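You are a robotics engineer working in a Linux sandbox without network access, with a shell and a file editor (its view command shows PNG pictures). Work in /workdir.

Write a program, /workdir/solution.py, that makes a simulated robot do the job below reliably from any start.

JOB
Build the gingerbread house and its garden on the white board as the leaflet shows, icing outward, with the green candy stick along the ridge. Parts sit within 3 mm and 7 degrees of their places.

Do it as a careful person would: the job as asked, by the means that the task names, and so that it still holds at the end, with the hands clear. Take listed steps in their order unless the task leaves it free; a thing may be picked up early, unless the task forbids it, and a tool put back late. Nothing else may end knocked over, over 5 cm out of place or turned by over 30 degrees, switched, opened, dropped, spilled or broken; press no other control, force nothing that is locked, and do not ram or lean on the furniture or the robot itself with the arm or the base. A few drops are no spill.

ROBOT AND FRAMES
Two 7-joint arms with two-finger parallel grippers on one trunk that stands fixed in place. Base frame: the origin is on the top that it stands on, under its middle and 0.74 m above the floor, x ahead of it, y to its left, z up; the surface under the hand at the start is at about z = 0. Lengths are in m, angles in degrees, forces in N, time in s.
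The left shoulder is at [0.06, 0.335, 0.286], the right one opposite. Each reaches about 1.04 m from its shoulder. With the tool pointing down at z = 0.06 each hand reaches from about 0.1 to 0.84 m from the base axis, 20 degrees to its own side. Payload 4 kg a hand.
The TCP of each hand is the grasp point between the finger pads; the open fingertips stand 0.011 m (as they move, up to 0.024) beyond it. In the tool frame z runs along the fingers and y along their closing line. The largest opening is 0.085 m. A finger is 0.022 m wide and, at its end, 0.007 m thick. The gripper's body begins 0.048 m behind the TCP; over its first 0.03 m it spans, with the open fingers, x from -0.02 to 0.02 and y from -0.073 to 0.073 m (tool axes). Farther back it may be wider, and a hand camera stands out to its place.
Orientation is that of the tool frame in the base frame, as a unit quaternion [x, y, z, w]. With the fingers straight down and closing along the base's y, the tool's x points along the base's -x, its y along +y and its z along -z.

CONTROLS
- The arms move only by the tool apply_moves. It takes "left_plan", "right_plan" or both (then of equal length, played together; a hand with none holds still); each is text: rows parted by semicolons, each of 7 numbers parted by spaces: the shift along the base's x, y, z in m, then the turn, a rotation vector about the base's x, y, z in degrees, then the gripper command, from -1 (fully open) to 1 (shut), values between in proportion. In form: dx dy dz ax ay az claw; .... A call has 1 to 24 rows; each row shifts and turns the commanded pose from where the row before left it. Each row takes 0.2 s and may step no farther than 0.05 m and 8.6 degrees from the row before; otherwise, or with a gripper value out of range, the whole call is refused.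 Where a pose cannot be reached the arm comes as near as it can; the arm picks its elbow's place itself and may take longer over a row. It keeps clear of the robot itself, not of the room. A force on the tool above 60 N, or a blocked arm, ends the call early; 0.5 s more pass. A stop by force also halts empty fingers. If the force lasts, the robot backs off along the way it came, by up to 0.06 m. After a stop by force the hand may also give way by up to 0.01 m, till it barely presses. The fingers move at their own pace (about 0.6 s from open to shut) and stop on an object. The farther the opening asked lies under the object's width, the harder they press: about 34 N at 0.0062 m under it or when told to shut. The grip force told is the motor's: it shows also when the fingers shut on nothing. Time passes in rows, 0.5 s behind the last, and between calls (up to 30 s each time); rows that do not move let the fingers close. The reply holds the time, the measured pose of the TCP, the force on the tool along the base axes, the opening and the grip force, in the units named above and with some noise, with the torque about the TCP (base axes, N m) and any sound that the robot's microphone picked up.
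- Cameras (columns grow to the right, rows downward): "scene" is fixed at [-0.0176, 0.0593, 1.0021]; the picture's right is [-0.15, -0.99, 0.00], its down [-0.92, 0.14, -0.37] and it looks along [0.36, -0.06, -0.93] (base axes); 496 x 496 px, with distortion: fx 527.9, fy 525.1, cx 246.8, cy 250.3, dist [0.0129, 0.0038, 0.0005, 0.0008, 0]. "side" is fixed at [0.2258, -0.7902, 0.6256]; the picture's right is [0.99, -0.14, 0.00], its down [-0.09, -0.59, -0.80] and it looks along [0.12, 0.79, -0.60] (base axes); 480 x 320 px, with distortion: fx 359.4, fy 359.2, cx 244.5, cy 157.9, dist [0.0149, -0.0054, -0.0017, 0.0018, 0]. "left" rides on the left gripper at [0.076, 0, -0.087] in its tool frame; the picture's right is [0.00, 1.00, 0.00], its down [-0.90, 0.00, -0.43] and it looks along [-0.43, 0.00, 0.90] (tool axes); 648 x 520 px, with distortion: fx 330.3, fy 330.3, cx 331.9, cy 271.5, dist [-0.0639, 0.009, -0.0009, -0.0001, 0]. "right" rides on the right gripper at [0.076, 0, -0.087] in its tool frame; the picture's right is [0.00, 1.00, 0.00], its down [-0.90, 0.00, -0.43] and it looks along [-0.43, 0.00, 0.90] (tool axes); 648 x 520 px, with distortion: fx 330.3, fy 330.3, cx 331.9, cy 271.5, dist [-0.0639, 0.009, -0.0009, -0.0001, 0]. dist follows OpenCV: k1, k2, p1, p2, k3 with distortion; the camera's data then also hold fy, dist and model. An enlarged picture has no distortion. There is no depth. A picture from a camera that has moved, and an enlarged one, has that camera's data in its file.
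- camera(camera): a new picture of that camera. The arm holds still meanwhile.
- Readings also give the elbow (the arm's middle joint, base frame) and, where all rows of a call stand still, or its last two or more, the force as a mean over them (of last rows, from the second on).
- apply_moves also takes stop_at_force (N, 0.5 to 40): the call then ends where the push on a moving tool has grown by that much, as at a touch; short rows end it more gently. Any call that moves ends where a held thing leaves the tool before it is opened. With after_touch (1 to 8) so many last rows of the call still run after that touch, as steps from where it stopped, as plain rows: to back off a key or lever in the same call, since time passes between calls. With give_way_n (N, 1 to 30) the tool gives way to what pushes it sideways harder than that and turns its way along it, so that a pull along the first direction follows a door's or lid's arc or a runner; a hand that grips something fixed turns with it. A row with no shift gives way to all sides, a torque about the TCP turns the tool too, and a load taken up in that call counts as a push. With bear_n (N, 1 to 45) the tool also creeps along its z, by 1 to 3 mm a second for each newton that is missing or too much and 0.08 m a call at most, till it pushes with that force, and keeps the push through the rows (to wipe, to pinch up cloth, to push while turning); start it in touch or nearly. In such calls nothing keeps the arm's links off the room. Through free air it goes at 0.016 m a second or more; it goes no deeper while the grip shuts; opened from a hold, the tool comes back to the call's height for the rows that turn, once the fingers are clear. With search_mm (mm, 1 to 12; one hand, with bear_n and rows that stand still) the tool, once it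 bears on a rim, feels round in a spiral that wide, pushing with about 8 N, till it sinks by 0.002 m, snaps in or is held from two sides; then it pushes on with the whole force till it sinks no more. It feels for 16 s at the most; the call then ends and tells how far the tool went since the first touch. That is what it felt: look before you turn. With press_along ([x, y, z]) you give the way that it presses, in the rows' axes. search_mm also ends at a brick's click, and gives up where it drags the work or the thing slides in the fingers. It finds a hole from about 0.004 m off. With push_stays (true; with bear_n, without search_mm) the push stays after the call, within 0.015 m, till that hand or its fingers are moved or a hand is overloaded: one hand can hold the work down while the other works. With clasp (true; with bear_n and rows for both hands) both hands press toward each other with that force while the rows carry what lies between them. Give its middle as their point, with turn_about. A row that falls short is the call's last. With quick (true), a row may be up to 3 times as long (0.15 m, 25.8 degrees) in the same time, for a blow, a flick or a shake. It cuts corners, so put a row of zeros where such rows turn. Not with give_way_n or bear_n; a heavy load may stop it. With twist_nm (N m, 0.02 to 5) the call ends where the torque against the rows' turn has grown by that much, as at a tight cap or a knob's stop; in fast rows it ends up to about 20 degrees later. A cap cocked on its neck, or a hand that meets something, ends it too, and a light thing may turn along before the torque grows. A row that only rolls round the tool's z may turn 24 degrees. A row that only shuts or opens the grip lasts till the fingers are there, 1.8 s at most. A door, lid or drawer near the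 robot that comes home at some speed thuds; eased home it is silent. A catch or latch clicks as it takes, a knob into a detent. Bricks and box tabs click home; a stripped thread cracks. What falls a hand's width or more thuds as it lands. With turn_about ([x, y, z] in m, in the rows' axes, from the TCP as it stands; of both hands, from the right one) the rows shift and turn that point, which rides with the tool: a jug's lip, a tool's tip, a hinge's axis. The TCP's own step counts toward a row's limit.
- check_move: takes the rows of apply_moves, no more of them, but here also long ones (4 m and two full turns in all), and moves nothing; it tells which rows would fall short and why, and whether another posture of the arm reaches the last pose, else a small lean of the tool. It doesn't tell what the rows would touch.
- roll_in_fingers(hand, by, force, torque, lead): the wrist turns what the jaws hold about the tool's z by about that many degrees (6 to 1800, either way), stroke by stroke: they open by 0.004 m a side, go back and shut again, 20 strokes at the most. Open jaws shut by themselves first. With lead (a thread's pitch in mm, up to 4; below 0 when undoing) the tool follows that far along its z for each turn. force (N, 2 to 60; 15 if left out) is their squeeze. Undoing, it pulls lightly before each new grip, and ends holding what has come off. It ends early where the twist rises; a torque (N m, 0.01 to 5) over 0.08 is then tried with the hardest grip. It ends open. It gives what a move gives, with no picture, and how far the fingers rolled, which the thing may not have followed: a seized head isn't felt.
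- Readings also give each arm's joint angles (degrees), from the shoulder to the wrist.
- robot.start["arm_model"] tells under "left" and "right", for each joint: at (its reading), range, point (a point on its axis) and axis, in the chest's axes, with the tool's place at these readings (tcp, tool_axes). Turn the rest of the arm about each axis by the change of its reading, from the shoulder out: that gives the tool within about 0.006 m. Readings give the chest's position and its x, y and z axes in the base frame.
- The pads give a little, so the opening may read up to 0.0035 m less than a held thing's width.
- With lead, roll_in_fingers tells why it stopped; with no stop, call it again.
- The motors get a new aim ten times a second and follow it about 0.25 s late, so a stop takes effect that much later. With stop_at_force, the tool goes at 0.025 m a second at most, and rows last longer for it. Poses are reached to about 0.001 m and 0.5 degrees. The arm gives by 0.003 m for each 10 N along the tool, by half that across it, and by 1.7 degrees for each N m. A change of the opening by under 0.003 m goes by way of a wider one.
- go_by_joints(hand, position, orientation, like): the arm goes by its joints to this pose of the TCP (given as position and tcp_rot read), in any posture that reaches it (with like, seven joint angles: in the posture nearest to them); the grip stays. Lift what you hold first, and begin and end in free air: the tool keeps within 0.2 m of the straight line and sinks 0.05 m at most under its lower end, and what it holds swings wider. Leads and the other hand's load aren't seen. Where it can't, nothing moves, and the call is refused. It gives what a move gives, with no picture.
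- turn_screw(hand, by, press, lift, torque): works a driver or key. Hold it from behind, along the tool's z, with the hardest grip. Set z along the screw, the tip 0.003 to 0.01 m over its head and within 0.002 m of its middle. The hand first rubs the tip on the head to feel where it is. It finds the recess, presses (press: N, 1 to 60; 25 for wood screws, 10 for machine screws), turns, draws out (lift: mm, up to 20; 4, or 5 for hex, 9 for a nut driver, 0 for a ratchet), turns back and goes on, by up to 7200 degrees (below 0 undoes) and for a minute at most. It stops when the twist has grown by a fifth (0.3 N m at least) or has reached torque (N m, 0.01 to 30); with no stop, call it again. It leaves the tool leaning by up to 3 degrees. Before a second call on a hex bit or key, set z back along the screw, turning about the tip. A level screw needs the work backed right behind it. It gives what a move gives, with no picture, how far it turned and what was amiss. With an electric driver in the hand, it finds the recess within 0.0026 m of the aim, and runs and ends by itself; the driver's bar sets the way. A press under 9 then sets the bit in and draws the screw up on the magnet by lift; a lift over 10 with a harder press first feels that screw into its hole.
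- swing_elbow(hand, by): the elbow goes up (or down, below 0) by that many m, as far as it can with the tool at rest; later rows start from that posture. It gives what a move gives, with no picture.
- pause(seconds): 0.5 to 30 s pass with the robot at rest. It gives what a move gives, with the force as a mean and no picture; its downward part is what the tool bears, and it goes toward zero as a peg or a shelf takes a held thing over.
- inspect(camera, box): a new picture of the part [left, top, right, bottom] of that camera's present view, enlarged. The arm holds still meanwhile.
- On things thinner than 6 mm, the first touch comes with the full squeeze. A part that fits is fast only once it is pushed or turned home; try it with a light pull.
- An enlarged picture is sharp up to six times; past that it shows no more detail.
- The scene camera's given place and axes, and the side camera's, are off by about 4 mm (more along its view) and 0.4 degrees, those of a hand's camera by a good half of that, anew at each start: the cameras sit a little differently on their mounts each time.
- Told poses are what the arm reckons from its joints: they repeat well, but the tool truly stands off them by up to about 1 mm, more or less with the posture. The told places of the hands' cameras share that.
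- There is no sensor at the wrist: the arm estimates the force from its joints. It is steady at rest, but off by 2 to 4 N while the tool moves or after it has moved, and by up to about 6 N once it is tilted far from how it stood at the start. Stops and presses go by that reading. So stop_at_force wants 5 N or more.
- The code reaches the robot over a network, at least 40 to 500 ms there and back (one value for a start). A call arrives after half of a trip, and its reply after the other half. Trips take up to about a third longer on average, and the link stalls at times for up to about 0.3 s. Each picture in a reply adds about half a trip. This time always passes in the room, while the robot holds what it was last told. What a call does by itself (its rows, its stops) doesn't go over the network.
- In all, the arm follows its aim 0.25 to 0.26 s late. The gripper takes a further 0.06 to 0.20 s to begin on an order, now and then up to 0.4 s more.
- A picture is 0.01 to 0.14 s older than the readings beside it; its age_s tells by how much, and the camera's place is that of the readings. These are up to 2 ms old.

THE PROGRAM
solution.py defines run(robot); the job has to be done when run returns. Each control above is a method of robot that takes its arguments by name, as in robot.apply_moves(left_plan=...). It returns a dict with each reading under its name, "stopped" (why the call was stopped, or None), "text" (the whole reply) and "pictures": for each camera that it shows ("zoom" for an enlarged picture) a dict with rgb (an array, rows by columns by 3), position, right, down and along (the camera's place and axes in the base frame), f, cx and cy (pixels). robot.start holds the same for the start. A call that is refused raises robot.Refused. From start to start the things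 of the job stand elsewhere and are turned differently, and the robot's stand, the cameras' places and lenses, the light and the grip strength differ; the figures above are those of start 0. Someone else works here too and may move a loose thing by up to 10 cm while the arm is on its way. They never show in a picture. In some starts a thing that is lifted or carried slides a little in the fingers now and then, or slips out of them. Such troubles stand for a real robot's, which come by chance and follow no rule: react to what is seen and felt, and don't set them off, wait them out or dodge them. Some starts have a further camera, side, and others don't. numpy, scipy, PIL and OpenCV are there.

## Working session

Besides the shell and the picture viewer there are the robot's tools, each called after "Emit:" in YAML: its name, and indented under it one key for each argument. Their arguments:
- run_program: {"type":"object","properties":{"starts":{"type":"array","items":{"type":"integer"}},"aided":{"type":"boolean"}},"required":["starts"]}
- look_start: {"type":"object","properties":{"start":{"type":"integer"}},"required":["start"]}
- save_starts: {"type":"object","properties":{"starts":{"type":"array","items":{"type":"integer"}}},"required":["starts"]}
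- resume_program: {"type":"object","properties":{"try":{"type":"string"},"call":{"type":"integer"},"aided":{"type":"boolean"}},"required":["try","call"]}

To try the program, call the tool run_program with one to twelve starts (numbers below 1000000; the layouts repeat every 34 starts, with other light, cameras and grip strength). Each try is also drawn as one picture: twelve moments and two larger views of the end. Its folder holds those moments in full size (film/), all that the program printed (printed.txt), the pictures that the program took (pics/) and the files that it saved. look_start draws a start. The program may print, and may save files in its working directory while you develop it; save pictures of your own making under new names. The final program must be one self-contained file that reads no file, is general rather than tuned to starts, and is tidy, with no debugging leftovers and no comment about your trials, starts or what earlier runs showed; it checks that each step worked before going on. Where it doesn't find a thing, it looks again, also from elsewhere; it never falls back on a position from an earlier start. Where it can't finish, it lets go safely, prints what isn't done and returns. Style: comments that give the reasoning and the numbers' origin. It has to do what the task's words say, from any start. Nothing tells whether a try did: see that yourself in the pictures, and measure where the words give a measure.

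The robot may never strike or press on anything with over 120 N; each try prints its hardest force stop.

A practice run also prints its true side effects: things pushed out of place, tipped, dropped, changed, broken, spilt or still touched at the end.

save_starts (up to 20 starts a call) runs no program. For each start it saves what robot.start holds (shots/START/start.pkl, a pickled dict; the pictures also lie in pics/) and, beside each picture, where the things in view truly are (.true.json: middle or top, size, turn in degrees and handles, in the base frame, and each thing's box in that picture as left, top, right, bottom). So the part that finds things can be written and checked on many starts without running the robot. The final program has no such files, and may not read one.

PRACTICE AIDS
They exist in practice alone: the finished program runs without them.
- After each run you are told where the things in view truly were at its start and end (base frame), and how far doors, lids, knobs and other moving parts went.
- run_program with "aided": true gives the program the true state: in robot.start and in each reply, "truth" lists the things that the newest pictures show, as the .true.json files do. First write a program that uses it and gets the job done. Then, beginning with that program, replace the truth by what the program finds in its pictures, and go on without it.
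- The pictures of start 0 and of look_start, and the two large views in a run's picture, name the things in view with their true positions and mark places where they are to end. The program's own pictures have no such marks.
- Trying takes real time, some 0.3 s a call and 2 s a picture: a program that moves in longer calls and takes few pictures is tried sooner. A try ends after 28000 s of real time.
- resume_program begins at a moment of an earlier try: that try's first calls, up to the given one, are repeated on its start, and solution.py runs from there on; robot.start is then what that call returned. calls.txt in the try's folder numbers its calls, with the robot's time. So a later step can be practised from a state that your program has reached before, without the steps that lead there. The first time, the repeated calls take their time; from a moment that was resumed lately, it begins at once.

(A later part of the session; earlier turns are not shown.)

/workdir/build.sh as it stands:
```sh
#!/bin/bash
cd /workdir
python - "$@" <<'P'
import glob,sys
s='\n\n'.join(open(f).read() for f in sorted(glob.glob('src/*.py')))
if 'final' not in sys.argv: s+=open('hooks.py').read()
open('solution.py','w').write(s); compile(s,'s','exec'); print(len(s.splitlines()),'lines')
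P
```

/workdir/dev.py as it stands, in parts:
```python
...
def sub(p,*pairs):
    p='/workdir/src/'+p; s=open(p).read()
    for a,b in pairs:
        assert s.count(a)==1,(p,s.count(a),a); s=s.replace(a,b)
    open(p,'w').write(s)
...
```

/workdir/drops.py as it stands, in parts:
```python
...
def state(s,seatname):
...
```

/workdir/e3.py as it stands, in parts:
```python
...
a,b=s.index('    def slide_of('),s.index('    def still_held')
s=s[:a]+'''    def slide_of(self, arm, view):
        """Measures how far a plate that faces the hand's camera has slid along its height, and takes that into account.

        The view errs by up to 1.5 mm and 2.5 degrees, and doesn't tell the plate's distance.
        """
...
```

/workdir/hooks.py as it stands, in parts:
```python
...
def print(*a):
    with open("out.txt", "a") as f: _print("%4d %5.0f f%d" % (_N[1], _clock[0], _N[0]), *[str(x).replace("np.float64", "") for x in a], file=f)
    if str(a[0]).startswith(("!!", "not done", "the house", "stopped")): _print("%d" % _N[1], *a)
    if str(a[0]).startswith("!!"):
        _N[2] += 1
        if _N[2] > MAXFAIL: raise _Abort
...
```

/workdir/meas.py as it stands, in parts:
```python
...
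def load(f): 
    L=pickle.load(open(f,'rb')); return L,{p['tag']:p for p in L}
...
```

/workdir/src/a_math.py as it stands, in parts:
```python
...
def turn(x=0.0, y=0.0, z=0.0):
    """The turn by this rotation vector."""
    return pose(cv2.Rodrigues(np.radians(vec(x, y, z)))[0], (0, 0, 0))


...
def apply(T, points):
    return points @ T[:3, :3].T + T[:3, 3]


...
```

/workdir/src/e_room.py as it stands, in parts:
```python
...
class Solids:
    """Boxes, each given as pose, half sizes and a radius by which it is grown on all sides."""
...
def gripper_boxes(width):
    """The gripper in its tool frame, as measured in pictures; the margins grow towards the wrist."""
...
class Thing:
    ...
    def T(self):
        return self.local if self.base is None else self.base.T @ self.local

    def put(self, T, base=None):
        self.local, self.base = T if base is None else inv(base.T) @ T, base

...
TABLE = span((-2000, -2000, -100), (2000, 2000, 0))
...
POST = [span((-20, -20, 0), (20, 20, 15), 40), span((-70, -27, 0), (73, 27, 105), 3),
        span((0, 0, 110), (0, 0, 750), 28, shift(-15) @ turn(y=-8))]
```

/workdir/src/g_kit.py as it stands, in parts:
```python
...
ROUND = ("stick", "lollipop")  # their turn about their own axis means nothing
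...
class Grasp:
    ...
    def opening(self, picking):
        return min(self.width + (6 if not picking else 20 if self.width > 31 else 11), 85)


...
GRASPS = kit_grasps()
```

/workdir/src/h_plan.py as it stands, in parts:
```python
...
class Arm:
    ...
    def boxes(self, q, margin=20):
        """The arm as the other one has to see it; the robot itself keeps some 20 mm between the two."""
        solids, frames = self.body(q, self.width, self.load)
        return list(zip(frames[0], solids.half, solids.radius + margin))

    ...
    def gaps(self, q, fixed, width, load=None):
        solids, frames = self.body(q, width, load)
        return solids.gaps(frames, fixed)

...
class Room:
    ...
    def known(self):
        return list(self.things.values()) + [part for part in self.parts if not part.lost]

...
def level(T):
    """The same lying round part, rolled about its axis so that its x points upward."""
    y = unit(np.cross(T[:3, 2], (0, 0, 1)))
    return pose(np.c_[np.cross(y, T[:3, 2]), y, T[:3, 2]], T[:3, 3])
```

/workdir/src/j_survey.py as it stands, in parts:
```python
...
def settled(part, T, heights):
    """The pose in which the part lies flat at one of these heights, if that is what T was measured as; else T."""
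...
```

```bash
cd /workdir; cat t75.py drops.py mk.sh; cat mock.py
```

```text
from drops import *
from t6 import desc
D=pickle.load(open('d1.pkl','rb'))+pickle.load(open('d2.pkl','rb'))
for want in sys.argv[1:]:
    line=want+':'; ok=n=0; t=time.time()
    for s,name,T in D:
        if name!=want: continue
        room,p,seat=state(s,name); p.put(settled(p,T,(0,20,22))); p.seat=None; m=apply(p.T,p.shape.middle); n+=1
        tilt=np.degrees(np.arcsin(abs(p.T[2,2]))) if p.kind in LYING else np.degrees(np.arccos(min(abs(p.T[2,1]),1)))
        try:
            c,part,stops=room.choose([p],seat); ok+=1; line+=f' {s}:{c:.0f}'+'/'*(len(stops)>2)+'h'*any(x.task=='offer' for x in stops)
        except Failed: line+=f' [{s} z{m[2]:.0f} t{tilt:.0f} {len(room.picks(p,p.T,GRASPS[p.kind],None))}]'
    print(line,f'=> {ok}/{n} {time.time()-t:.0f}s',flush=True)
from dev import *
def settle(room,p,c,rng):
    fixed=Solids([TABLE]+POST+[(T,h,0) for t in room.known() if t is not p for T,h,_ in t.boxes()]); own=Solids(p.boxes(np.eye(4))); com=p.shape.middle if p.kind!='lollipop' else vec(0,0,62)
    R=Rotation.random(random_state=rng.integers(1e9)).as_matrix(); T=pose(R,(c[0],c[1],260))@shift(*-com)
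    zs=np.arange(260,0,-2.); P=np.array([shift(z=z-260)@T for z in zs]); g=own.gaps(P[:,None]@own.T,fixed,3.); k=np.argmax(g<0); T=P[max(k-1,0)]
    for it in range(420):
        s=3*0.992**it; n=rng.normal(size=(60,6))*s*(1,1,.7,2,2,2); m=apply(T,com)
        P=np.tile(np.eye(4),(60,1,1)); P[:,:3,:3]=Rotation.from_rotvec(n[:,3:],degrees=True).as_matrix()@T[:3,:3]; P[:,:3,3]=m+n[:,:3]-P[:,:3,:3]@com
        ok=own.gaps(P[:,None]@own.T,fixed,3.)>=0; e=np.where(ok,n[:,2]+0.25*np.linalg.norm(n[:,:2],axis=1),9)
        if e.min()<0: T=P[e.argmin()]
    return T
def state(s,seatname):
    room=true_room(s); board=room.things['board']
    for g in STEPS:
        for seat in g:
            ps=[p for p in room.parts if p.kind==seat.kind and not p.done]
            if not ps: return None,None,None
            p=ps[0]
            if seat.name==seatname: return room,p,seat
            p.local=seat.poses[0]; p.base=board; p.seat=seat; p.done=True
def dropped(s,seatname,rng):
    room,p,seat=state(s,seatname)
    if not room: return None,None,None
    a,b=apply(p.T,p.shape.middle),apply(room.frame(seat)@seat.poses[0],p.shape.middle)
    T=settle(room,p,a+(b-a)*rng.uniform(.05,.9)+rng.normal(0,25,3),rng)
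    p.put(settled(p,T,(0,20,22)) if False else T); p.seat=None
    return room,p,seat
if __name__=='__main__':
    out=[]
    for name in sys.argv[2:]:
        for s in range(20):
            rng=np.random.default_rng(s+len(name)*100); room,p,seat=dropped(s,name,rng)
            if room: out.append((s,name,p.T))
    pickle.dump(out,open(sys.argv[1],'wb'))
#!/bin/bash
# mk.sh start ONLY events...
s=$1; o=$2; shift 2
echo "== $s $o $*: $(ONLY="$o" timeout 560 python mock.py $s "$@" 2>&1 | grep -v '^$' | tail -8 | cut -c1-170 | tr '\n' '|')"
grep "made out\|strays\|plan \|measured" runs/999_start$s/out.txt | cut -c1-210 | tail -${TAIL:-7}
"""kinematic stand-in for the robot: python mock.py start [event ...]; events: slide:N drop:N move:N (N = number of the grip)"""
import os,sys,types,shutil,time
import dev as D
from dev import np,cv2,Rotation,shift,turn,inv,apply,pose,vec,flat,unit
def surface(shape):
    pts=[np.linspace(a,b,int(np.linalg.norm(a-b))+2) for a,b in shape.edges]
    if len(shape.faces)<70 or shape is D.SHAPES['roof']:
        loops=shape.faces[0][0]; g=D.grid(np.arange(-70,70,2.),np.arange(-10,110,2.))
        ins=np.array([cv2.pointPolygonTest(loops[0][:,[0,2]].astype(np.float32),tuple(p),False)>0 for p in g])
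        pts+=[np.insert(g[ins],1,y,1) for y in (-3.3,3.3)]
    return np.vstack(pts)
SURF={k:surface(s) for k,s in D.SHAPES.items() if k not in D.REST_HEIGHT}
class Mock:
    class Refused(Exception): pass
    def __init__(s,n,events):
        s.start=D.start(n); s.w=D.true_room(n); s.events=events; s.clock=0; s.grips=0; s.rng=np.random.default_rng(n+int(os.environ.get('SEED',0))); s.timer=None
        for a in s.w.arms: a.read(s.start); a.grip=0
        s.arms={a.name:a for a in s.w.arms}; s.warned=set()
    def reply(s,stopped=None):
        r={'clock':s.clock,'stopped':stopped,'text':'','pictures':{}}
        for h,a in s.arms.items():
            r.update({h+'_position':a.T[:3,3]/1000,h+'_tcp_rot':Rotation.from_matrix(a.T[:3,:3]).as_quat(),h+'_joint angles':a.q,h+'_gripper_width':a.width/1000,h+'_ft_force':[0,0,0],h+'_grasp_force':a.grip})
        return r
    def claw(s,a,c):
        w=85*(1-c)/2
        if a.load:
            if w>a.width:
                p=a.load; a.load=None; a.grip=0; a.width=w
                if p.base is a:
                    p.put(p.T)
                    for b in s.w.things.values():
                        if b.kind!='leaflet' and (np.abs(apply(inv(b.T)@p.T,p.shape.middle)[:2])<b.shape.corners.max(0)[:2]).all(): p.put(p.T,b)
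                    for seat in D.SEATS.values():
                        if seat.kind==p.kind=='stick' and p.base is s.w.things['board'] and p.T[2,3]>100: p.local=shift(z=-4.5)@p.local
                        elif seat.kind==p.kind and p.base is s.w.things['board'] and D.near(p.local,seat.releases[-1]@seat.poses[0],3,3): p.local=seat.poses[0]
            return
        if w<a.width-.01:
            tip=D.finger_tip(w)
            for p in s.w.parts:
                x=apply(inv(a.T)@p.T,SURF[p.kind]); x=x[(abs(x[:,0])<11)&(x[:,2]<tip)&(x[:,2]>tip-37)&(abs(x[:,1])<a.width/2+.5)]
                if len(x) and np.ptp(x[:,1])>w:
                    a.load=p; a.width=np.ptp(x[:,1]); a.grip=7; p.put(a.T@shift(y=-(x[:,1].max()+x[:,1].min())/2)@inv(a.T)@p.T,a); s.grips+=1; s.timer=14; return
        a.width=w
    def event(s,a):
        p=a.load
        for e in s.events:
            k,n=e.split(':')[:2]
            if int(n)!=s.grips: continue
            if k=='slide': p.put(shift(z=-7)@p.T,a)
            if k=='move':
                b=s.w.things[(e.split(':')+['board'])[2].replace('_',' ')]; b.local=shift(-50,20)@b.local@turn(z=12)
            if k=='drop':
                a.load=None; a.grip=0; a.width=85*(1-a.c)/2; c=apply(p.T,p.shape.middle); fixed=D.Solids(s.w.furniture(p)[1:]); own=D.Solids(p.boxes(np.eye(4)))
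                mode=(e.split(':')+['table'])[2]; slabs=[t for t in s.w.things.values() if t.kind!='leaflet']; others=D.Solids([b for t in s.w.known() if t is not p and t not in slabs for b in t.boxes()]+D.POST)
                for j in range(9999):
                    T=flat(*(c[:2]+s.rng.normal(0,30+j/20,2)),s.rng.uniform(0,360))@(D.LYING[p.kind][s.rng.integers(len(D.LYING[p.kind]))] if p.kind in D.LYING else shift(z=3.3)@turn(x=s.rng.choice([90,-90]))@shift(*-p.shape.middle))
                    m=apply(T,p.shape.middle)
                    if mode=='table' and own.gaps(T@own.T,fixed)[0]>8 and T[0,3]>130 and T[0,3]<520: break
                    if mode!='table':
                        b=next((b for b in slabs if (np.abs(apply(inv(b.T),m)[:2])<b.shape.corners.max(0)[:2]+(-5 if mode=='top' else 15)).all()),None)
                        if not b: continue
                        T=shift(z=b.T[2,3])@T
                        if mode=='lean':
                            T=shift(*m[:2],m[2]+b.T[2,3]*.55)@turn(*s.rng.normal(0,20,2))@shift(*-m[:2],-m[2]-b.T[2,3])@T
                            if not 0<own.gaps(T@own.T,fixed)[0]<1.5 or not 0<apply(T,p.shape.corners)[:,2].min()<1.5: continue
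                        if own.gaps(T@own.T,others)[0]>8: break
                p.put(T); print('mock: dropped',p.kind,T[:3,3].round(),T[2,:3].round(1)); return 'lost'
    def apply_moves(s,**k):
        plans={h:np.array([r.split() for r in k[h+'_plan'].split(';')],float) for h in s.arms if h+'_plan' in k}
        for h,rows in plans.items():
            if len(rows)>24 or np.linalg.norm(rows[:,:3],axis=1).max()>.05 or np.linalg.norm(rows[:,3:6],axis=1).max()>8.6: raise s.Refused('row')
            a=s.arms[h]; qs=[]
            for r in rows:
                a.T=D.moved(a.T,r[:6]*(1000,1000,1000,1,1,1)); q,ok=a.chain.refine(a.q[None],a.T[None],5); a.q=q[0]; a.c=r[6]; s.claw(a,r[6]); s.clock+=.2; qs.append(a.q)
                if a.load and s.timer is not None and r[:3].any():
                    s.timer-=1
                    if s.timer==0 and s.event(a): return s.reply('the held thing left')
            g=a.gaps(np.array(qs),D.Solids(s.w.furniture(*[p for p in s.w.parts if p is a.load or np.linalg.norm(apply(p.T,p.shape.middle)-a.T[:3,3])<p.shape.radius+25])),a.width).min()
            if g<-1.5: print('mock: collision',h,round(g,1),'at',round(s.clock))
        s.clock+=.7; return s.reply()
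    def check_move(s,**k): return {'text':''}
    def picture(s,name,box=None):
        p=dict(s.start['pictures'][name]); p['dist']=None; size=vec(*p['rgb'].shape[1::-1])
        if name in s.arms:
            T=s.arms[name].T@D.HAND_CAMERA; p.update(position=T[:3,3]/1000,right=T[:3,0],down=T[:3,1],along=T[:3,2])
        if box:
            z=size[0]/(box[2]-box[0]); p.update(f=p['f']*z,cx=(p['cx']-box[0])*z,cy=(p['cy']-box[1])*z)
        q=dict(p,rgb=np.zeros((int(2*size[1]),int(2*size[0]),3),np.uint8),f=2*p['f'],cx=2*p['cx']+.5,cy=2*p['cy']+.5); v=D.View(q,name); E=inv(v.T)
        bodies=[(t.shape,t.T) for t in s.w.known()]+[(s.w.backdrop,np.eye(4))]
        for a in s.w.arms: bodies+=[(D.finger_pads(a.width),a.T),(D.finger_bodies(a.width-.01),a.T)]
        for t in s.w.parts:
            if t.kind not in D.LYING:
                ice=D.Shape()
                for y in (-3.5,3.5)[:2 if 'tree' in t.kind or t.kind=='fence' else 1]:
                    for z in (12,22): ice.block((-10,y-.3,z+t.shape.middle[2]-17),(10,y+.3,z+t.shape.middle[2]-14),'white')
                bodies.append((ice.finish(),t.T))
        near,which,mat=D.render(v,[(sh,E@T) for sh,T in bodies])
        im=np.array([c[0] for c in D.COLOURS.values()],np.float32)[mat]
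        gy,gx=np.gradient(near); n=np.dstack([gx*v.f,gy*v.f,near+1e-9]); im*=np.where(which<0,1,.85+.15*unit(n)@unit(vec(.5,.6,.6)))[...,None]
        for j,(sh,T) in enumerate(bodies):
            for m in sh.marks:
                k=np.zeros(which.shape,np.uint8); cv2.fillPoly(k,[np.round(np.clip(v.project(apply(T,m)),-9e3,9e3)*16).astype(np.int32)],1,shift=4); im[(k>0)&(which==j)]*=.4
        p['rgb']=np.clip(cv2.GaussianBlur(cv2.resize(im,None,fx=.5,fy=.5,interpolation=cv2.INTER_AREA),(0,0),.6)+s.rng.normal(0,1.5,p['rgb'].shape),0,255).astype(np.uint8); return p
    def camera(s,camera): return {'pictures':{camera:s.picture(camera)},'text':''}
    def inspect(s,camera,box): return {'pictures':{'zoom':s.picture(camera,box)},'text':''}
if __name__=='__main__':
    n=int(sys.argv[1]); d=f'/workdir/runs/999_start{n}'; shutil.rmtree(d,ignore_errors=True); os.makedirs(d); os.chdir(d)
    R=Mock(n,sys.argv[2:]); M=types.ModuleType('solution'); exec(compile(open('/workdir/solution.py').read(),'solution.py','exec'),M.__dict__)
    if 'ONLY' in os.environ:
        keep=os.environ['ONLY'].split(','); M.STEPS[:]=[g for g in M.STEPS if any(k in s.name for s in g for k in keep)]
    M.run(R); B=R.w.things['board']; bad=[]
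    for g in M.STEPS:
        for seat in g:
            e=min((D.apart(B.T@T@shift(*p.shape.middle),p.T@shift(*p.shape.middle))[0] for p in R.w.parts if p.kind==seat.kind for T in seat.poses))
            if e>2.5: bad.append((seat.name,round(e,1)))
    print('mock',n,'clock',round(R.clock),'bad',bad)
```

```bash
cd /workdir; export OMP_NUM_THREADS=1
python - <<'P'
from dev import *
sub('t75.py',("p.put(settled(p,T,(0,20,22)))","b=min((t for t in room.things.values() if t.kind!='leaflet'),key=lambda t:np.linalg.norm(t.T[:3,3]-apply(T,p.shape.middle))); p.put(settled(p,T,(0,b.T[2,3])))"))
P
python - <<'P'
import pickle
D=pickle.load(open('/workdir/d1.pkl','rb'))+pickle.load(open('/workdir/d2.pkl','rb'))
print(sorted({n for s,n,T in D}))
P
cat src/e_room.py; sed -n 1,225p src/b_shapes.py
```

```text
['candy stick', 'door', 'door gable', 'left cane', 'left fence', 'left roof', 'left wall', 'lollipop', 'pointed tree half', 'tabbed tree half']
# ---------------------------------------------------------------- the room, and keeping clear of it

class Solids:
    """Boxes, each given as pose, half sizes and a radius by which it is grown on all sides."""

    def __init__(self, boxes):
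        self.T, self.half, self.radius = (np.array(column, float) for column in zip(*boxes))

    def gaps(self, frames, fixed, cap=30.0):
        """The least distance to the fixed solids, for each set of poses that these solids may take."""
        frames = frames.reshape(-1, 4, 4)
        own = np.arange(len(frames)) % len(self.T)
        bounds = (np.linalg.norm(self.half, axis=1) + self.radius)[own] + cap
        # Only pairs count in which the ball around one box comes near the other box.
        centres = inv(fixed.T)[:, :3].astype(np.float32) @ frames[:, :, 3].T.astype(np.float32)
        outside = np.maximum(np.abs(centres) - fixed.half[..., None].astype(np.float32), 0)
        j, i = np.nonzero(np.sqrt((outside * outside).sum(1)) < fixed.radius[:, None] + bounds)
        R, t = fixed.T[j, :3, :3].transpose(0, 2, 1) @ frames[i, :3, :3], centres[j, :, i]
        a, b = fixed.half[j], self.half[own[i]]

        # Two boxes are at least as far apart as their shadows on any axis. The best axis is a face's
        # normal, the cross of two edges, or the line between the nearest corners.
        near = t
        for _ in range(3):
            inner = np.clip(((np.clip(near, -a, a) - t)[:, None] @ R)[:, 0], -b, b)
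            near = t + (R @ inner[..., None])[..., 0]
        mine, theirs = R.transpose(0, 2, 1), np.broadcast_to(np.eye(3), R.shape)
        crosses = np.cross(theirs[:, :, None], mine[:, None]).reshape(-1, 9, 3)
        axes = unit(np.concatenate([theirs, mine, crosses, (near - np.clip(near, -a, a))[:, None]], 1) + 1e-9)
        between = np.abs(axes @ t[..., None]) - np.abs(axes) @ a[..., None] - np.abs(axes @ R) @ b[..., None]
        least = np.full(len(frames) // len(self.T), cap)
        np.minimum.at(least, i // len(self.T), between.max((1, 2)) - fixed.radius[j] - self.radius[own[i]])
        return least

    def crossed(self, starts, ends):
        """Whether each of these straight lines passes through one of the solids."""
        a, b = (np.einsum("nji,nmj->nmi", self.T[:, :3, :3], p - self.T[:, None, :3, 3]) for p in (starts, ends))
        half = (self.half + self.radius[:, None])[:, None]
        parts = (np.stack([-half, half]) - a) / (b - a + 1e-9)
        return (parts.min(0).max(2).clip(0) < parts.max(0).min(2).clip(None, 1)).any(0)


def span(low, high, radius=0.0, T=np.eye(4)):
    return T @ shift(*np.add(low, high) / 2), np.subtract(high, low) / 2, radius


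def gripper_boxes(width):
    """The gripper in its tool frame, as measured in pictures; the margins grow towards the wrist."""
    inner, tip = width / 2, finger_tip(width)
    boxes = [span((-20, -38, -80), (20, 38, -47), 2),        # palm
             span((-20, -25, -125), (20, 25, -100), 22),     # body
             span((-60, -20, -122), (-30, 20, -78), 4),      # plug
             span((57, -22, -120), (99, 22, -75), 5),        # camera
             span((-20, -25, -165), (60, 25, -140), 25),     # wrist flange
             span((0, 0, -310), (0, 0, -170), 56)]           # wrist
    for side in (np.eye(4), turn(z=180)):
        boxes += [span((-11, inner, tip - 37.5), (11, inner + 7, tip - 3), 0, side),
                  span((-8.5, inner, tip - 3), (8.5, inner + 7, tip), 0, side),
                  span((-7.5, inner + 6.5, tip - 45), (7.5, inner + 13, tip - 6.5), 0.3, side),
                  span((-7.5, inner + 6.5, tip - 56), (7.5, inner + 31, tip - 39), 1, side),
                  span((-7.5, 30, -90), (7.5, 66, np.interp(width, (0, 85), (-55, -78))), 2, side)]
        for frame, length, half in finger_links(width):
            boxes.append(span((-half, -6, -6), (half, 6, length + 6), 1, side @ frame))
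    return boxes


def gripper_shape(width):
    """A gripper as the other hand's camera sees it; it only hides things."""
    shape = Shape()
    for T, half, radius in gripper_boxes(width):
        shape.block(-half - radius, half + radius, "dark", T)
    return shape.finish()


class Thing:
    """A shape whose pose is given on its base: a rack, the board, a hand, or none for the table."""

    def __init__(self, kind, local, base=None, seat=None):
        self.kind, self.shape, self.local, self.base = kind, SHAPES[kind], local, base
        self.seat, self.done, self.lost = seat, False, False
        self.slid = False  # it has moved in the fingers, and has to be measured anew
        self.false_alarms = 0  # how often in a row that measurement found it unmoved
        self.misses = 0  # how often it has missed its seat
        self.scale = np.ones(3)

    @property
    def T(self):
        return self.local if self.base is None else self.base.T @ self.local

    def put(self, T, base=None):
        self.local, self.base = T if base is None else inv(base.T) @ T, base

    def squash(self, axis, factor):
        """Gingerbread gives in a grip, and stays narrower after a hard one."""
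        if factor < self.scale[axis] - 0.01:
            self.scale[axis] = factor
            self.shape = SHAPES[self.kind].scaled(self.scale)

    def lose(self):
        """Its pose now only tells where it was last."""
        self.put(self.T)
        self.seat, self.done, self.lost, self.slid = None, False, True, False

    def boxes(self, T=None):
        # Only the scene camera measures the leaflet, so it gets a wide margin.
        T = self.T if T is None else T
        return [(T @ frame, half, 12 * (self.kind == "leaflet")) for frame, half in self.shape.boxes]


TABLE = span((-2000, -2000, -100), (2000, 2000, 0))
# The camera post between the arms: its foot, its bracket, and its pole that leans back by 8 degrees.
POST = [span((-20, -20, 0), (20, 20, 15), 40), span((-70, -27, 0), (73, 27, 105), 3),
        span((0, 0, 110), (0, 0, 750), 28, shift(-15) @ turn(y=-8))]
# ---------------------------------------------------------------- the kit
# All sizes were measured in close pictures of the parts. A plate's frame has x along it, z up from the
# line that it rests on, and its iced face looking along -y.

COLOURS = {"table": [(88, 112, 86)], "board": [(195, 190, 180)], "wood": [(170, 128, 72)], "ginger": [(130, 76, 38)],
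           "white": [(195, 195, 190)], "yellow": [(205, 160, 25)], "paper": [(190, 178, 155)],
           "red": [(145, 28, 28)], "dark": [(40, 40, 40)], "pad": [(100, 98, 98)],
           "red candy": [(175, 135, 130), (135, 40, 35), (195, 180, 170)], "green candy": [(195, 195, 190), (45, 110, 55)],
           "room": [(60, 50, 45), (190, 190, 190), (70, 80, 120)]}
MATERIALS = list(COLOURS)
PLATE = 3.3  # half of a plate's thickness


class Shape:
    """Flat faces for drawing, with their edges for fitting, and boxes for keeping clear of it."""

    def __init__(self):
        self.faces, self.boxes, self.marks = [], [], []

    def prism(self, loops, half, material, T=np.eye(4)):
        """An outline in x and z (anticlockwise; holes after it, clockwise), this thick along y."""
        near, far = ([apply(T, np.insert(np.array(loop, float), 1, y, 1)) for loop in loops] for y in (-half, half))
        self.faces += [(near, material), ([loop[::-1] for loop in far], material)]
        for a, b in zip(near, far):
            self.faces += [([np.array([a[k], a[k - 1], b[k - 1], b[k]])], material) for k in range(len(a))]
        return self

    def block(self, low, high, material, T=np.eye(4)):
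        loop = [(low[0], low[2]), (high[0], low[2]), (high[0], high[2]), (low[0], high[2])]
        return self.prism([loop], (high[1] - low[1]) / 2, material, T @ shift(y=(high[1] + low[1]) / 2))

    def tube(self, path, radii, material, T=np.eye(4), sides=14):
        """A round body along a path in x and z."""
        path = np.insert(np.array(path, float), 1, 0, 1)
        across = np.cross(vec(0, 1, 0), unit(np.gradient(path, axis=0)))
        angles = np.linspace(0, 2 * np.pi, sides, endpoint=False)[:, None]
        rings = [apply(T, p + r * (np.cos(angles) * u + np.sin(angles) * vec(0, 1, 0)))
                 for p, u, r in zip(path, across, np.broadcast_to(radii, len(path)))]
        return self.loft(rings, material)

    def loft(self, rings, material):
        """A skin over a row of rings, which run anticlockwise as seen from the last one."""
        self.faces += [([rings[0][::-1]], material), ([rings[-1]], material)]
        for a, b in zip(rings, rings[1:]):
            self.faces += [([np.array([a[k - 1], a[k], b[k], b[k - 1]])], material) for k in range(len(a))]
        return self

    def box(self, low, high, T=np.eye(4)):
        self.boxes.append((T @ shift(*np.add(low, high) / 2), np.subtract(high, low) / 2))
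        return self

    def slabs(self, *spans):
        """Boxes of a plate's thickness, each given as half width, bottom and top."""
        for half, bottom, top in spans:
            self.box((-half, -PLATE, bottom), (half, PLATE, top))
        return self

    def scaled(self, factors):
        shape = Shape()
        shape.faces = [([loop * factors for loop in loops], material) for loops, material in self.faces]
        shape.boxes = self.boxes
        return shape.finish()

    def finish(self):
        self.normals = np.array([unit(np.cross(f[0], np.roll(f[0], -1, 0)).sum(0)) for f, _ in self.faces])
        self.offsets = np.array([n @ f[0][0] for n, (f, _) in zip(self.normals, self.faces)])
        self.materials = np.array([MATERIALS.index(m) for _, m in self.faces])
        found = {}
        for i, (loops, _) in enumerate(self.faces):
            for loop in loops:
                for a, b in zip(loop, np.roll(loop, -1, 0)):
                    found.setdefault(frozenset((tuple(a.round(3)), tuple(b.round(3)))), []).append((a, b, i))
        pairs = [e for e in found.values() if len(e) == 2]
        self.edges = np.array([e[0][:2] for e in pairs])
        self.edge_faces = np.array([(e[0][2], e[1][2]) for e in pairs])
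        self.sharp = (self.normals[self.edge_faces[:, 0]] * self.normals[self.edge_faces[:, 1]]).sum(1) < 0.6
        self.corners = np.unique(self.edges.reshape(-1, 3), axis=0)
        self.middle = (self.corners.min(0) + self.corners.max(0)) / 2
        self.radius = np.linalg.norm(self.corners - self.middle, axis=1).max()
        return self


def mirrored(half):
    """The whole outline from its right half, given from the bottom up."""
    left = [(-x, z) for x, z in half[::-1] if x > 0]
    return list(half) + left


def arc(x, z, radius, start, end, count):
    angles = np.radians(np.linspace(start, end, count))
    return list(zip(x + radius * np.cos(angles), z + radius * np.sin(angles)))


def rounded(x, z, radius, middle=0.0):
    """A rectangle of these half sizes with round corners."""
    return mirrored(arc(x - radius, middle - z + radius, radius, -90, 0, 4)
                    + arc(x - radius, middle + z - radius, radius, 0, 90, 4))


def tab(half):
    return [(half - 1.5, -10), (half, -8), (half, 0)]


APEX = 105.5  # the gables' peak over the board; their slopes fall at 45 degrees
SLOPE = shift(z=APEX) @ turn(y=45)  # x down the right-hand slope, z out of it


def gable(doorway):
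    lug = apply(SLOPE, vec((61, 0, 0), (61, 0, 7.5), (59.5, 0, 10), (48.5, 0, 10), (47, 0, 7.5), (47, 0, 0)))
    half = [(35, 0), (36.2, 2.5), (36.2, 29.5), (43.8, 29.5), (43.8, 2.5), (45, 0), (56, 0), (56, APEX - 56)]
    half = doorway + half + [(x, z) for x, _, z in lug] + [(0, APEX)]
    shape = Shape().prism([mirrored(half)], PLATE, "ginger").slabs((56, 0, APEX - 56))
    shape.box((0, -PLATE, -66), (66, PLATE, 0), SLOPE)
    for side in (np.eye(4), turn(z=180)):
        shape.box((60, -PLATE, -30), (79, PLATE, 0), side @ SLOPE).box((47, -PLATE, 0), (61, PLATE, 10), side @ SLOPE)
    return shape.finish()


def kit():
    boughs = [(31, 0), (31, 4), (19, 24.2), (24.7, 24.2), (14, 45), (18.7, 45)]
    wall = tab(25) + [(60, 0), (60, 59), (50, 59), (48.8, 56.5), (48.8, 29.5), (41.2, 29.5), (41.2, 56.5), (40, 59)]
    fence = tab(18) + [(28, 0), (28, 26), (21, 34), (14, 26), (7, 34), (0, 26)]
    tabbed = tab(15) + boughs + [(9.6, 62), (5, 62), (3.8, 59.5), (3.8, 31)]
    pointed = [(3.8, 31), (3.8, 2.5), (5, 0)] + boughs + [(0, 80)]
    lug_holes = [[(x - 4.2, 29), (x - 4.2, 44.4), (x + 4.2, 44.4), (x + 4.2, 29)] for x in (-45, 45)]
    hook = [(11 - x, z) for x, z in arc(0, 65.5, 11, 0, 185, 9)] + [(21.7, 62), (21.5, 60)]
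    ball = np.radians(np.linspace(11, 172, 11))
    return {
        "wall": Shape().prism([mirrored(wall)], PLATE, "ginger").slabs((60, 0, 59), (25, -10, 0)).finish(),
        "door gable": gable(arc(0, 28, 13, 84, 0, 6) + [(13, 0)]),
        "window gable": gable([]),
        "roof": Shape().prism([rounded(68, 45, 3, 45)] + lug_holes, PLATE, "ginger").slabs((68, 0, 90)).finish(),
        "door": Shape().prism([mirrored(tab(11) + [(16, 0)] + arc(0, 30, 16, 0, 82, 6))], PLATE, "ginger")
                       .prism([mirrored([(13.1, 2)] + arc(0, 30, 13.1, 0, 82, 6))], 0.1, "red", shift(y=-PLATE - 0.1))
                       .slabs((16, 0, 38), (11, -10, 46)).finish(),
        "fence": Shape().prism([mirrored(fence)], PLATE, "ginger").slabs((28, 0, 34), (18, -10, 0)).finish(),
        "tabbed tree": Shape().prism([mirrored(tabbed)], PLATE, "ginger")
                              .slabs((15, -10, 0), (31, 0, 14), (25, 14, 34), (19, 34, 53), (14, 53, 62)).finish(),
        "pointed tree": Shape().prism([mirrored(pointed)], PLATE, "ginger")
                               .slabs((31, 0, 14), (25, 14, 34), (19, 34, 53), (14, 53, 66), (7, 66, 80)).finish(),
        # The round parts stand on their origin. A cane's hook points along x.
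        "cane": Shape().tube([(0, 0), (0, 63.5)] + hook, [4, 4] + [4.2] * 10 + [3.2], "red candy")
                       .box((-4, -4, 0), (4, 4, 70)).box((-4, -4, 59), (26.2, 4, 81)).finish(),
        "stick": Shape().tube([(0, 0), (0, 130)], 5.5, "green candy").box((-5.5, -5.5, 0), (5.5, 5.5, 130)).finish(),
        "lollipop": Shape().tube([(0, 0), (0, 54.3)], 2.5, "white")
                           .tube([(0, z) for z in 67 - 13 * np.cos(ball)], 13 * np.sin(ball), "yellow")
                           .box((-2.5, -2.5, 0), (2.5, 2.5, 55)).box((-12, -12, 55), (12, 12, 79)).finish(),
    }


# The openings in the board and the racks. Slots: middle, yaw and half length. Holes: middle and radius.
SLOTS = {"board": [(-65, 25, 90, 25.6), (15, 25, 90, 25.6), (85, 35, 0, 15.6), (-25, -30, 0, 11.6),
                   (-79, -82, 0, 18.6), (29, -82, 0, 18.6)],
         "large rack": [(0, 46 * k - 115, 0, half) for k, half in enumerate((25.6, 25.6, 56.6, 56.6, 68.6, 68.6))],
         "small rack": [(-30, 46 * k - 115, 0, half) for k, half in enumerate((11.6, 18.6, 18.6, 15.6, 31.6))]}
HOLES = {"board": [(-55, -58, 4.4), (5, -58, 4.4), (95, -60, 3)], "large rack": [],
         "small rack": [(45, -110, 3), (45, -50, 4.4), (45, 10, 4.4), (45, 70, 6)]}
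REST_HEIGHT = {"board": 20, "large rack": 22, "small rack": 22, "leaflet": 0}


def slab(kind, half_x, half_y, radius, fillet, material):
    """The board or a rack, with its corners and edges rounded; its origin is the middle of its top."""
    height = REST_HEIGHT[kind]
    profile = arc(-fillet, fillet - height, fillet, -90, 0, 4) + arc(-fillet, -fillet, fillet, 0, 90, 4)
    shape = Shape().loft([np.insert(rounded(half_x + out, half_y + out, radius + out), 2, z, 1) for out, z in profile], material)
    # The openings look dark from the foot of their 1.2 mm chamfer on.
    shape.marks = [apply(flat(x, y, yaw, -1.2), vec((-1, -1, 0), (1, -1, 0), (1, 1, 0), (-1, 1, 0)) * (half, 3.8, 0))
                   for x, y, yaw, half in SLOTS[kind]]
    shape.marks += [np.insert(np.array(arc(x, y, r, 0, 330, 12)), 2, -1.2, 1) for x, y, r in HOLES[kind]]
    return shape.box((-half_x, -half_y, -height), (half_x, half_y, 0)).finish()


SHAPES = kit()
SHAPES["board"] = slab("board", 130, 100, 5, 2, "board")
SHAPES["large rack"] = slab("large rack", 80, 135, 4, 1, "wood")
SHAPES["small rack"] = slab("small rack", 75, 135, 4, 1, "wood")
# The leaflet is A3 and leans back by 30 degrees on a stand; its origin is the middle of its lower edge.
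SHAPES["leaflet"] = (Shape().block((-210, 0, 0), (210, 4, 297), "paper", turn(x=-30))
                     .box((-210, 0, 0), (210, 6, 297), turn(x=-30)).box((-210, 140, 0), (210, 200, 240))
                     .box((-210, 70, 0), (210, 140, 120)).finish())

# Where the kit's parts stand in the racks: in a row 46 mm apart, on their shoulders or 11 mm deep.
RACK_PLACES = {
    "large rack": [("wall", shift(0, -115)), ("wall", shift(0, -69)),
                   ("door gable", shift(0, -23, -11)), ("window gable", shift(0, 23, -11)),
                   ("roof", shift(0, 69, -11)), ("roof", shift(0, 115, -11))],
    "small rack": [("door", shift(-30, -115)), ("fence", shift(-30, -69)), ("fence", shift(-30, -23)),
                   ("tabbed tree", shift(-30, 23)), ("pointed tree", shift(-30, 69, -11)),
                   ("cane", flat(45, -50, 90, -18) @ turn(y=2.5)), ("cane", flat(45, 10, 90, -18) @ turn(y=2.5)),
                   ("stick", shift(45, 70, -18))],
}


def finger_tip(width):
    """How far the fingertips stand beyond the TCP: each finger swings on a link 57.1 mm long."""
    return np.sqrt(57.1 ** 2 - (width / 2 - 5) ** 2) - 32.5


def finger_links(width):
    """The inner and the outer link of the finger on the +y side: a frame with z along it, length and half width."""
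    inner, tip = width / 2, finger_tip(width)
    elbow = (np.interp(width, (0, 25, 85), (55, 58, 61)), np.interp(width, (0, 25, 85), (-60, -66, -85)))
    for a, b, half in (((inner + 8.2, tip - 43), (13.2, -75), 19), ((inner + 25, tip - 49), elbow, 7.5)):
        y, z = np.subtract(b, a)
        yield shift(0, *a) @ turn(x=np.degrees(np.arctan2(-y, z))), np.hypot(y, z), half


def finger_pads(width):
    shape, tip = Shape(), finger_tip(width)
    outline = mirrored([(11, tip - 37.5)] + arc(6, tip - 5, 5, 0, 90, 4))
    for side in (1, -1):
        shape.prism([outline], 0.5, "dark", shift(y=side * (width / 2 + 0.5)))
        shape.prism([outline], 2.8, "pad", shift(y=side * (width / 2 + 3.81)))
    return shape.finish()


def finger_bodies(width):
    """What else of the gripper its own camera sees; drawn a little large, since it only hides things."""
    shape, inner, tip = Shape(), width / 2, finger_tip(width)
    for side in (np.eye(4), turn(z=180)):
        shape.block((-8, inner + 6.5, tip - 45), (8, inner + 14, tip - 6), "dark", side)
        shape.block((-8, inner + 6.5, tip - 56), (8, inner + 31, tip - 38), "dark", side)
        for frame, length, half in finger_links(width):
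            shape.block((-half, -7, -6), (half, 7, length + 6), "dark", side @ frame)
    return shape.block((-14, -25, -70), (14, 25, -45), "dark").finish()Traceback (most recent call last):
  File "<stdin>", line 2, in <module>
  File "/workdir/dev.py", line 46, in sub
    p='/workdir/src/'+p; s=open(p).read()
                           ~~~~^^^
FileNotFoundError: [Errno 2] No such file or directory: '/workdir/src/t75.py'
```

```bash
cd /workdir; export OMP_NUM_THREADS=1
python - <<'P'
from dev import *
sub('../t75.py',("p.put(settled(p,T,(0,20,22)))","b=min((t for t in room.things.values() if t.kind!='leaflet'),key=lambda t:np.linalg.norm(t.T[:3,3]-apply(T,p.shape.middle))); p.put(settled(p,T,(0,b.T[2,3])))"))
P
(timeout 560 python t75.py "left cane" "candy stick" door "left fence" > a.txt 2>&1 &) ; timeout 560 python t75.py "left wall" "tabbed tree half" "pointed tree half" lollipop > b.txt 2>&1; sleep 20; cat a.txt b.txt
```

```text
left cane: 0:7/ [1 z4 t0 6] 2:8/ 3:4 4:7/ [5 z24 t0 0] [6 z24 t0 0] [7 z28 t21 0] 8:14/ 9:10/ [10 z15 t0 0] 11:7/ [12 z24 t0 0] 13:5/ 14:7/ 15:5/ 16:10/ [17 z26 t0 0] 18:4 19:5/ => 13/20 84s
candy stick: 0:3 [1 z26 t0 0] 2:4 3:3 4:5 5:2 6:5/ [7 z26 t0 0] 8:3 9:3 10:2 11:4 [12 z26 t0 0] [13 z26 t0 0] 14:3 15:3 16:3 17:3 18:4 [19 z26 t0 0] => 15/20 6s
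door: 0:12/ [1 z23 t0 12] [2 z25 t0 10] [3 z3 t0 0] [4 z3 t0 0] [5 z23 t0 0] [6 z3 t0 0] [7 z3 t0 0] 8:8 [9 z28 t85 0] [10 z3 t0 0] [11 z25 t0 8] [12 z3 t0 0] [13 z25 t0 0] [14 z3 t0 16] 15:6 [16 z38 t76 0] [17 z23 t0 0] [18 z38 t90 0] 19:6/ => 4/20 29s
left wall: [0 z21 t16 0] 1:7/h [2 z17 t24 0] [3 z23 t35 0] [4 z16 t22 0] 5:7/h 6:7/h [7 z25 t0 0] [8 z15 t20 0] [9 z16 t22 0] [10 z25 t0 0] 11:6/h 12:7/h [13 z15 t19 0] 14:8/h 15:7/h [16 z56 t72 0] [17 z17 t25 0] [18 z25 t0 0] 19:7/h => 8/20 22s
tabbed tree half: 0:5/h 1:7/h 2:7/h [3 z13 t23 0] 4:7/h 5:6/h [6 z13 t22 0] [7 z16 t20 0] [8 z13 t21 0] 9:7/h [10 z3 t0 0] [11 z18 t23 0] [12 z25 t0 0] 13:8/h [14 z3 t0 0] 15:6/h 16:7/h 17:6/h [18 z23 t0 0] [19 z14 t24 0] => 10/20 40s
pointed tree half: 0:7/h 1:8/h [2 z42 t29 0] [3 z23 t0 0] [4 z13 t27 0] 5:7/h 6:9/ [7 z13 t26 0] [8 z11 t20 0] 9:7/h [10 z23 t0 0] 11:8/h 12:7/h [13 z3 t0 0] 14:2 [15 z3 t0 0] [16 z23 t55 0] 17:6/h [18 z30 t78 0] [19 z14 t31 0] => 9/20 15s
lollipop: 0:3 1:7/ [2 z32 t0 0] 3:3 4:6 5:8/ [6 z20 t12 0] 7:5 8:8/ 9:5 10:4 11:8/ 12:4 13:4 14:3 15:5 16:4 17:3 18:7/ 19:3 => 18/20 78s
```

```bash
cd /workdir; export OMP_NUM_THREADS=1
cat > t76.py <<'P'
from drops import *
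D=pickle.load(open('d1.pkl','rb'))+pickle.load(open('d2.pkl','rb'))
want=sys.argv[1]
for s,name,T in D:
    if name!=want or s not in map(int,sys.argv[2:]): continue
    room,p,seat=state(s,name); b=min((t for t in room.things.values() if t.kind!='leaflet'),key=lambda t:np.linalg.norm(t.T[:3,3]-apply(T,p.shape.middle))); p.put(settled(p,T,(0,b.T[2,3]))); p.seat=None
    m=apply(inv(b.T)@p.T,p.shape.middle); out=[]
    poses=[p.T] if p.kind not in ROUND else [level(p.T)@turn(z=r) for r in (0,20,-20)]
    obst={'table':[TABLE],'post':POST}
    for k,t in enumerate(room.known()):
        if t is not p: obst[t.kind+str(k)]=t.boxes()
    for g in GRASPS[p.kind]:
        for P in poses:
            S=Solids(gripper_boxes(g.opening(True))); S2=Solids(gripper_boxes(g.width))
            gs={k:min(S.gaps(P@g.T@S.T,Solids(v))[0],S2.gaps(P@g.T@S2.T,Solids(v))[0]) for k,v in obst.items()}
            k=min(gs,key=gs.get); out.append((round(gs[k],1),k,g.width,(P@g.T)[2,2].round(2)))
    print(s,b.kind,m.round(),(inv(b.T)@p.T)[:3,2].round(1),sorted(out,reverse=True)[:4])
P
python t76.py "candy stick" 1 7 12 13 19; python t76.py "left cane" 5 6 10 12 17; python t76.py door 3 4 5 6 7 10 12 13 17; python t76.py "left wall" 7 10 18
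```

```text
1 board [-116.   54.    6.] [-0.1 -1.   0. ] [(np.float64(-3.0), 'board0', 11, np.float64(-0.88)), (np.float64(-3.0), 'board0', 11, np.float64(-0.88)), (np.float64(-3.2), 'roof8', 11, np.float64(-0.77)), (np.float64(-3.2), 'roof8', 11, np.float64(-0.77))]
7 board [ 80. -12.   6.] [-0.8  0.6  0. ] [(np.float64(-11.8), 'pointed tree14', 11, np.float64(-1.0)), (np.float64(-13.9), 'roof9', 11, np.float64(-0.94)), (np.float64(-14.4), 'roof9', 11, np.float64(-1.0)), (np.float64(-15.6), 'pointed tree14', 11, np.float64(-0.88))]
12 board [ 50. -67.   6.] [-0.9  0.4  0. ] [(np.float64(-5.1), 'board0', 11, np.float64(-0.94)), (np.float64(-5.1), 'board0', 11, np.float64(-0.94)), (np.float64(-11.1), 'roof9', 11, np.float64(-1.0)), (np.float64(-13.4), 'roof9', 11, np.float64(-0.88))]
13 board [59. 89.  6.] [-0.2 -1.   0. ] [(np.float64(-8.3), 'roof9', 11, np.float64(-0.94)), (np.float64(-8.3), 'roof9', 11, np.float64(-0.94)), (np.float64(-17.5), 'roof9', 11, np.float64(-1.0)), (np.float64(-17.5), 'roof9', 11, np.float64(-1.0))]
19 board [104.  -1.   6.] [-0.6 -0.8  0. ] [(np.float64(-2.4), 'pointed tree14', 11, np.float64(-0.94)), (np.float64(-2.4), 'pointed tree14', 11, np.float64(-0.94)), (np.float64(-3.5), 'board0', 11, np.float64(-0.66)), (np.float64(-3.5), 'board0', 11, np.float64(-0.66))]
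5 board [  6. -77.   4.] [0.8 0.6 0. ] [(np.float64(-17.3), 'tabbed tree13', 30.4, np.float64(-0.5)), (np.float64(-17.8), 'roof9', 30.4, np.float64(-1.0)), (np.float64(-17.8), 'roof9', 30.4, np.float64(-1.0)), (np.float64(-21.5), 'tabbed tree13', 30.4, np.float64(-0.34))]
6 board [-114.  -49.    4.] [0.4 0.9 0. ] [(np.float64(-24.8), 'roof8', 30.4, np.float64(-1.0)), (np.float64(-24.8), 'roof8', 30.4, np.float64(-1.0)), (np.float64(-35.5), 'roof8', 30.4, np.float64(-0.87)), (np.float64(-35.5), 'roof8', 30.4, np.float64(-0.87))]
10 small rack [-81. -34.  -7.] [-0.5  0.8  0. ] [(np.float64(-0.3), 'small rack2', 8, np.float64(-0.99)), (np.float64(-0.3), 'small rack2', 8, np.float64(-0.99)), (np.float64(-1.8), 'small rack2', 8, np.float64(-0.71)), (np.float64(-2.1), 'small rack2', 8, np.float64(-0.87))]
12 board [-14. -75.   4.] [-0.6  0.8  0. ] [(np.float64(-29.7), 'roof9', 30.4, np.float64(-1.0)), (np.float64(-29.7), 'roof9', 30.4, np.float64(-1.0)), (np.float64(-31.6), 'wall4', 30.4, np.float64(-0.09)), (np.float64(-33.4), 'wall4', 30.4, np.float64(-0.17))]
17 small rack [-16. -10.   4.] [1.  0.3 0. ] [(np.float64(1.2), 'small rack2', 30.4, np.float64(-1.0)), (np.float64(1.2), 'small rack2', 30.4, np.float64(-1.0)), (np.float64(-9.4), 'cane16', 30.4, np.float64(-0.34)), (np.float64(-13.7), 'cane16', 30.4, np.float64(-0.87))]
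3 small rack [-103.  -65.  -19.] [ 0.2 -1.   0. ] [(np.float64(-10.7), 'small rack2', 32, np.float64(-1.0)), (np.float64(-10.7), 'small rack2', 32, np.float64(-1.0)), (np.float64(-11.4), 'small rack2', 32, np.float64(-0.87)), (np.float64(-11.4), 'small rack2', 32, np.float64(-0.87))]
4 small rack [-124.  -63.  -19.] [-0.1 -1.   0. ] [(np.float64(2.2), 'table', 32, np.float64(-0.71)), (np.float64(2.2), 'table', 32, np.float64(-0.71)), (np.float64(2.2), 'table', 32, np.float64(-0.87)), (np.float64(2.2), 'table', 32, np.float64(-0.87))]
5 board [62.  0.  3.] [ 0.6 -0.8  0. ] [(np.float64(-2.1), 'door gable6', 32, np.float64(-0.5)), (np.float64(-2.1), 'door gable6', 32, np.float64(-0.71)), (np.float64(-2.1), 'door gable6', 32, np.float64(-0.71)), (np.float64(-2.9), 'door gable6', 32, np.float64(-0.71))]
6 small rack [ -40. -161.  -19.] [-0.8 -0.6  0. ] [(np.float64(-8.7), 'small rack2', 32, np.float64(-0.71)), (np.float64(-9.5), 'small rack2', 32, np.float64(-0.71)), (np.float64(-10.3), 'small rack2', 32, np.float64(-0.87)), (np.float64(-10.3), 'small rack2', 32, np.float64(-0.87))]
7 small rack [-94. -44. -19.] [ 0.1 -1.   0. ] [(np.float64(-13.9), 'small rack2', 32, np.float64(-1.0)), (np.float64(-13.9), 'small rack2', 32, np.float64(-1.0)), (np.float64(-14.9), 'small rack2', 32, np.float64(-1.0)), (np.float64(-14.9), 'small rack2', 32, np.float64(-1.0))]
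10 board [ 96. 134. -17.] [-1.   0.1  0. ] [(np.float64(-5.2), 'board0', 32, np.float64(-0.71)), (np.float64(-5.2), 'board0', 32, np.float64(-0.71)), (np.float64(-5.4), 'board0', 32, np.float64(-0.71)), (np.float64(-5.4), 'board0', 32, np.float64(-0.71))]
12 board [ -27. -124.  -17.] [-1.  -0.2  0. ] [(np.float64(-10.0), 'board0', 32, np.float64(-1.0)), (np.float64(-10.0), 'board0', 32, np.float64(-1.0)), (np.float64(-10.0), 'board0', 32, np.float64(-1.0)), (np.float64(-10.0), 'board0', 32, np.float64(-1.0))]
13 small rack [ -34. -120.    3.] [0.4 0.9 0. ] [(np.float64(2.2), 'small rack2', 32, np.float64(-1.0)), (np.float64(2.2), 'small rack2', 32, np.float64(-1.0)), (np.float64(1.0), 'small rack2', 32, np.float64(-1.0)), (np.float64(1.0), 'small rack2', 32, np.float64(-1.0))]
17 board [-51. -62.   3.] [0.7 0.7 0. ] [(np.float64(-14.7), 'wall4', 32, np.float64(-1.0)), (np.float64(-14.7), 'wall4', 32, np.float64(-1.0)), (np.float64(-14.7), 'wall4', 32, np.float64(-1.0)), (np.float64(-14.7), 'wall4', 32, np.float64(-1.0))]
7 large rack [102. -11.   3.] [-1.   0.3  0. ] [(np.float64(-6.0), 'door gable6', 69, np.float64(-1.0)), (np.float64(-6.0), 'door gable6', 69, np.float64(-1.0)), (np.float64(-6.9), 'door gable6', 69, np.float64(-1.0)), (np.float64(-6.9), 'door gable6', 69, np.float64(-1.0))]
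10 large rack [  52. -128.    3.] [0.3 1.  0. ] [(np.float64(-2.9), 'wall5', 69, np.float64(-1.0)), (np.float64(-2.9), 'wall5', 69, np.float64(-1.0)), (np.float64(-2.9), 'wall5', 69, np.float64(-1.0)), (np.float64(-2.9), 'wall5', 69, np.float64(-1.0))]
18 large rack [  64. -121.    3.] [-0.4  0.9  0. ] [(np.float64(-13.0), 'wall5', 69, np.float64(-1.0)), (np.float64(-13.0), 'wall5', 69, np.float64(-1.0)), (np.float64(-14.2), 'wall5', 69, np.float64(-1.0)), (np.float64(-14.2), 'wall5', 69, np.float64(-1.0))]
```

```bash
cd /workdir; export OMP_NUM_THREADS=1; ./build.sh
(timeout 570 python mock.py 3 > a.txt 2>&1 &) ; timeout 570 python mock.py 20 slide:5 move:7 > b.txt 2>&1; sleep 15; tail -n 12 a.txt b.txt; cat t61.py
```

```text
2548 lines
==> a.txt <==
mock: collision left -6.3 at 339
356 the house and its garden are built
mock 3 clock 566 bad [('candy stick', np.float64(4.0))]

==> b.txt <==
186 !! tabbed tree half: the board isn't where it was
mock: collision left -6.8 at 433
417 the house and its garden are built
mock 20 clock 699 bad [('candy stick', np.float64(2.8))]
from dev import *
from t6 import desc,virtual
def gap(room,part,stop):
    fixed=Solids(room.furniture(part,room.things['board'])[1:]); g=stop.grasp
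    outs=np.array([shift(*d)@stop.T@g.T for d in np.linspace(0,room.way_out(stop.seat),10)])
    S=Solids(gripper_boxes(g.width)); a=S.gaps(outs[:,None]@S.T,fixed).min()
    backs=np.array([stop.T@g.T@shift(z=-d) for d in np.linspace(0,60,10)])
    S=Solids(gripper_boxes(g.opening(False))); return min(a,S.gaps(backs[:,None]@S.T,fixed).min())
for s in map(int,sys.argv[1:]):
    room=true_room(s); board=room.things['board']; line=f'{s}:'; t=time.time()
    for step_ in STEPS:
        for seat,ps in room.order(step_):
            ps=[p for p in ps if not p.done]
            if not ps: line+=' none'; continue
            try:
                c,part,stops=room.choose(ps,seat); g=gap(room,part,stops[-1])
                extra=''
                if seat.name=='door': extra='B' if stops[-1].grasp.cost>2 else ''
                if c>5.5 or len(stops)>2 or g<5 and seat.kind in ('cane','fence','lollipop','wall') or extra: line+=f' [{seat.name[:9]} {c:.1f} '+','.join(desc(x) for x in stops[1::2])+f' g{g:.0f}{extra}]'
                virtual(room,part,seat,stops)
            except Failed as e:
                line+=f' !!{seat.name}'; ps[0].local=seat.poses[0]; ps[0].base=board; ps[0].seat=seat; ps[0].done=True
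    print(line,'%.0fs'%(time.time()-t),flush=True)
```

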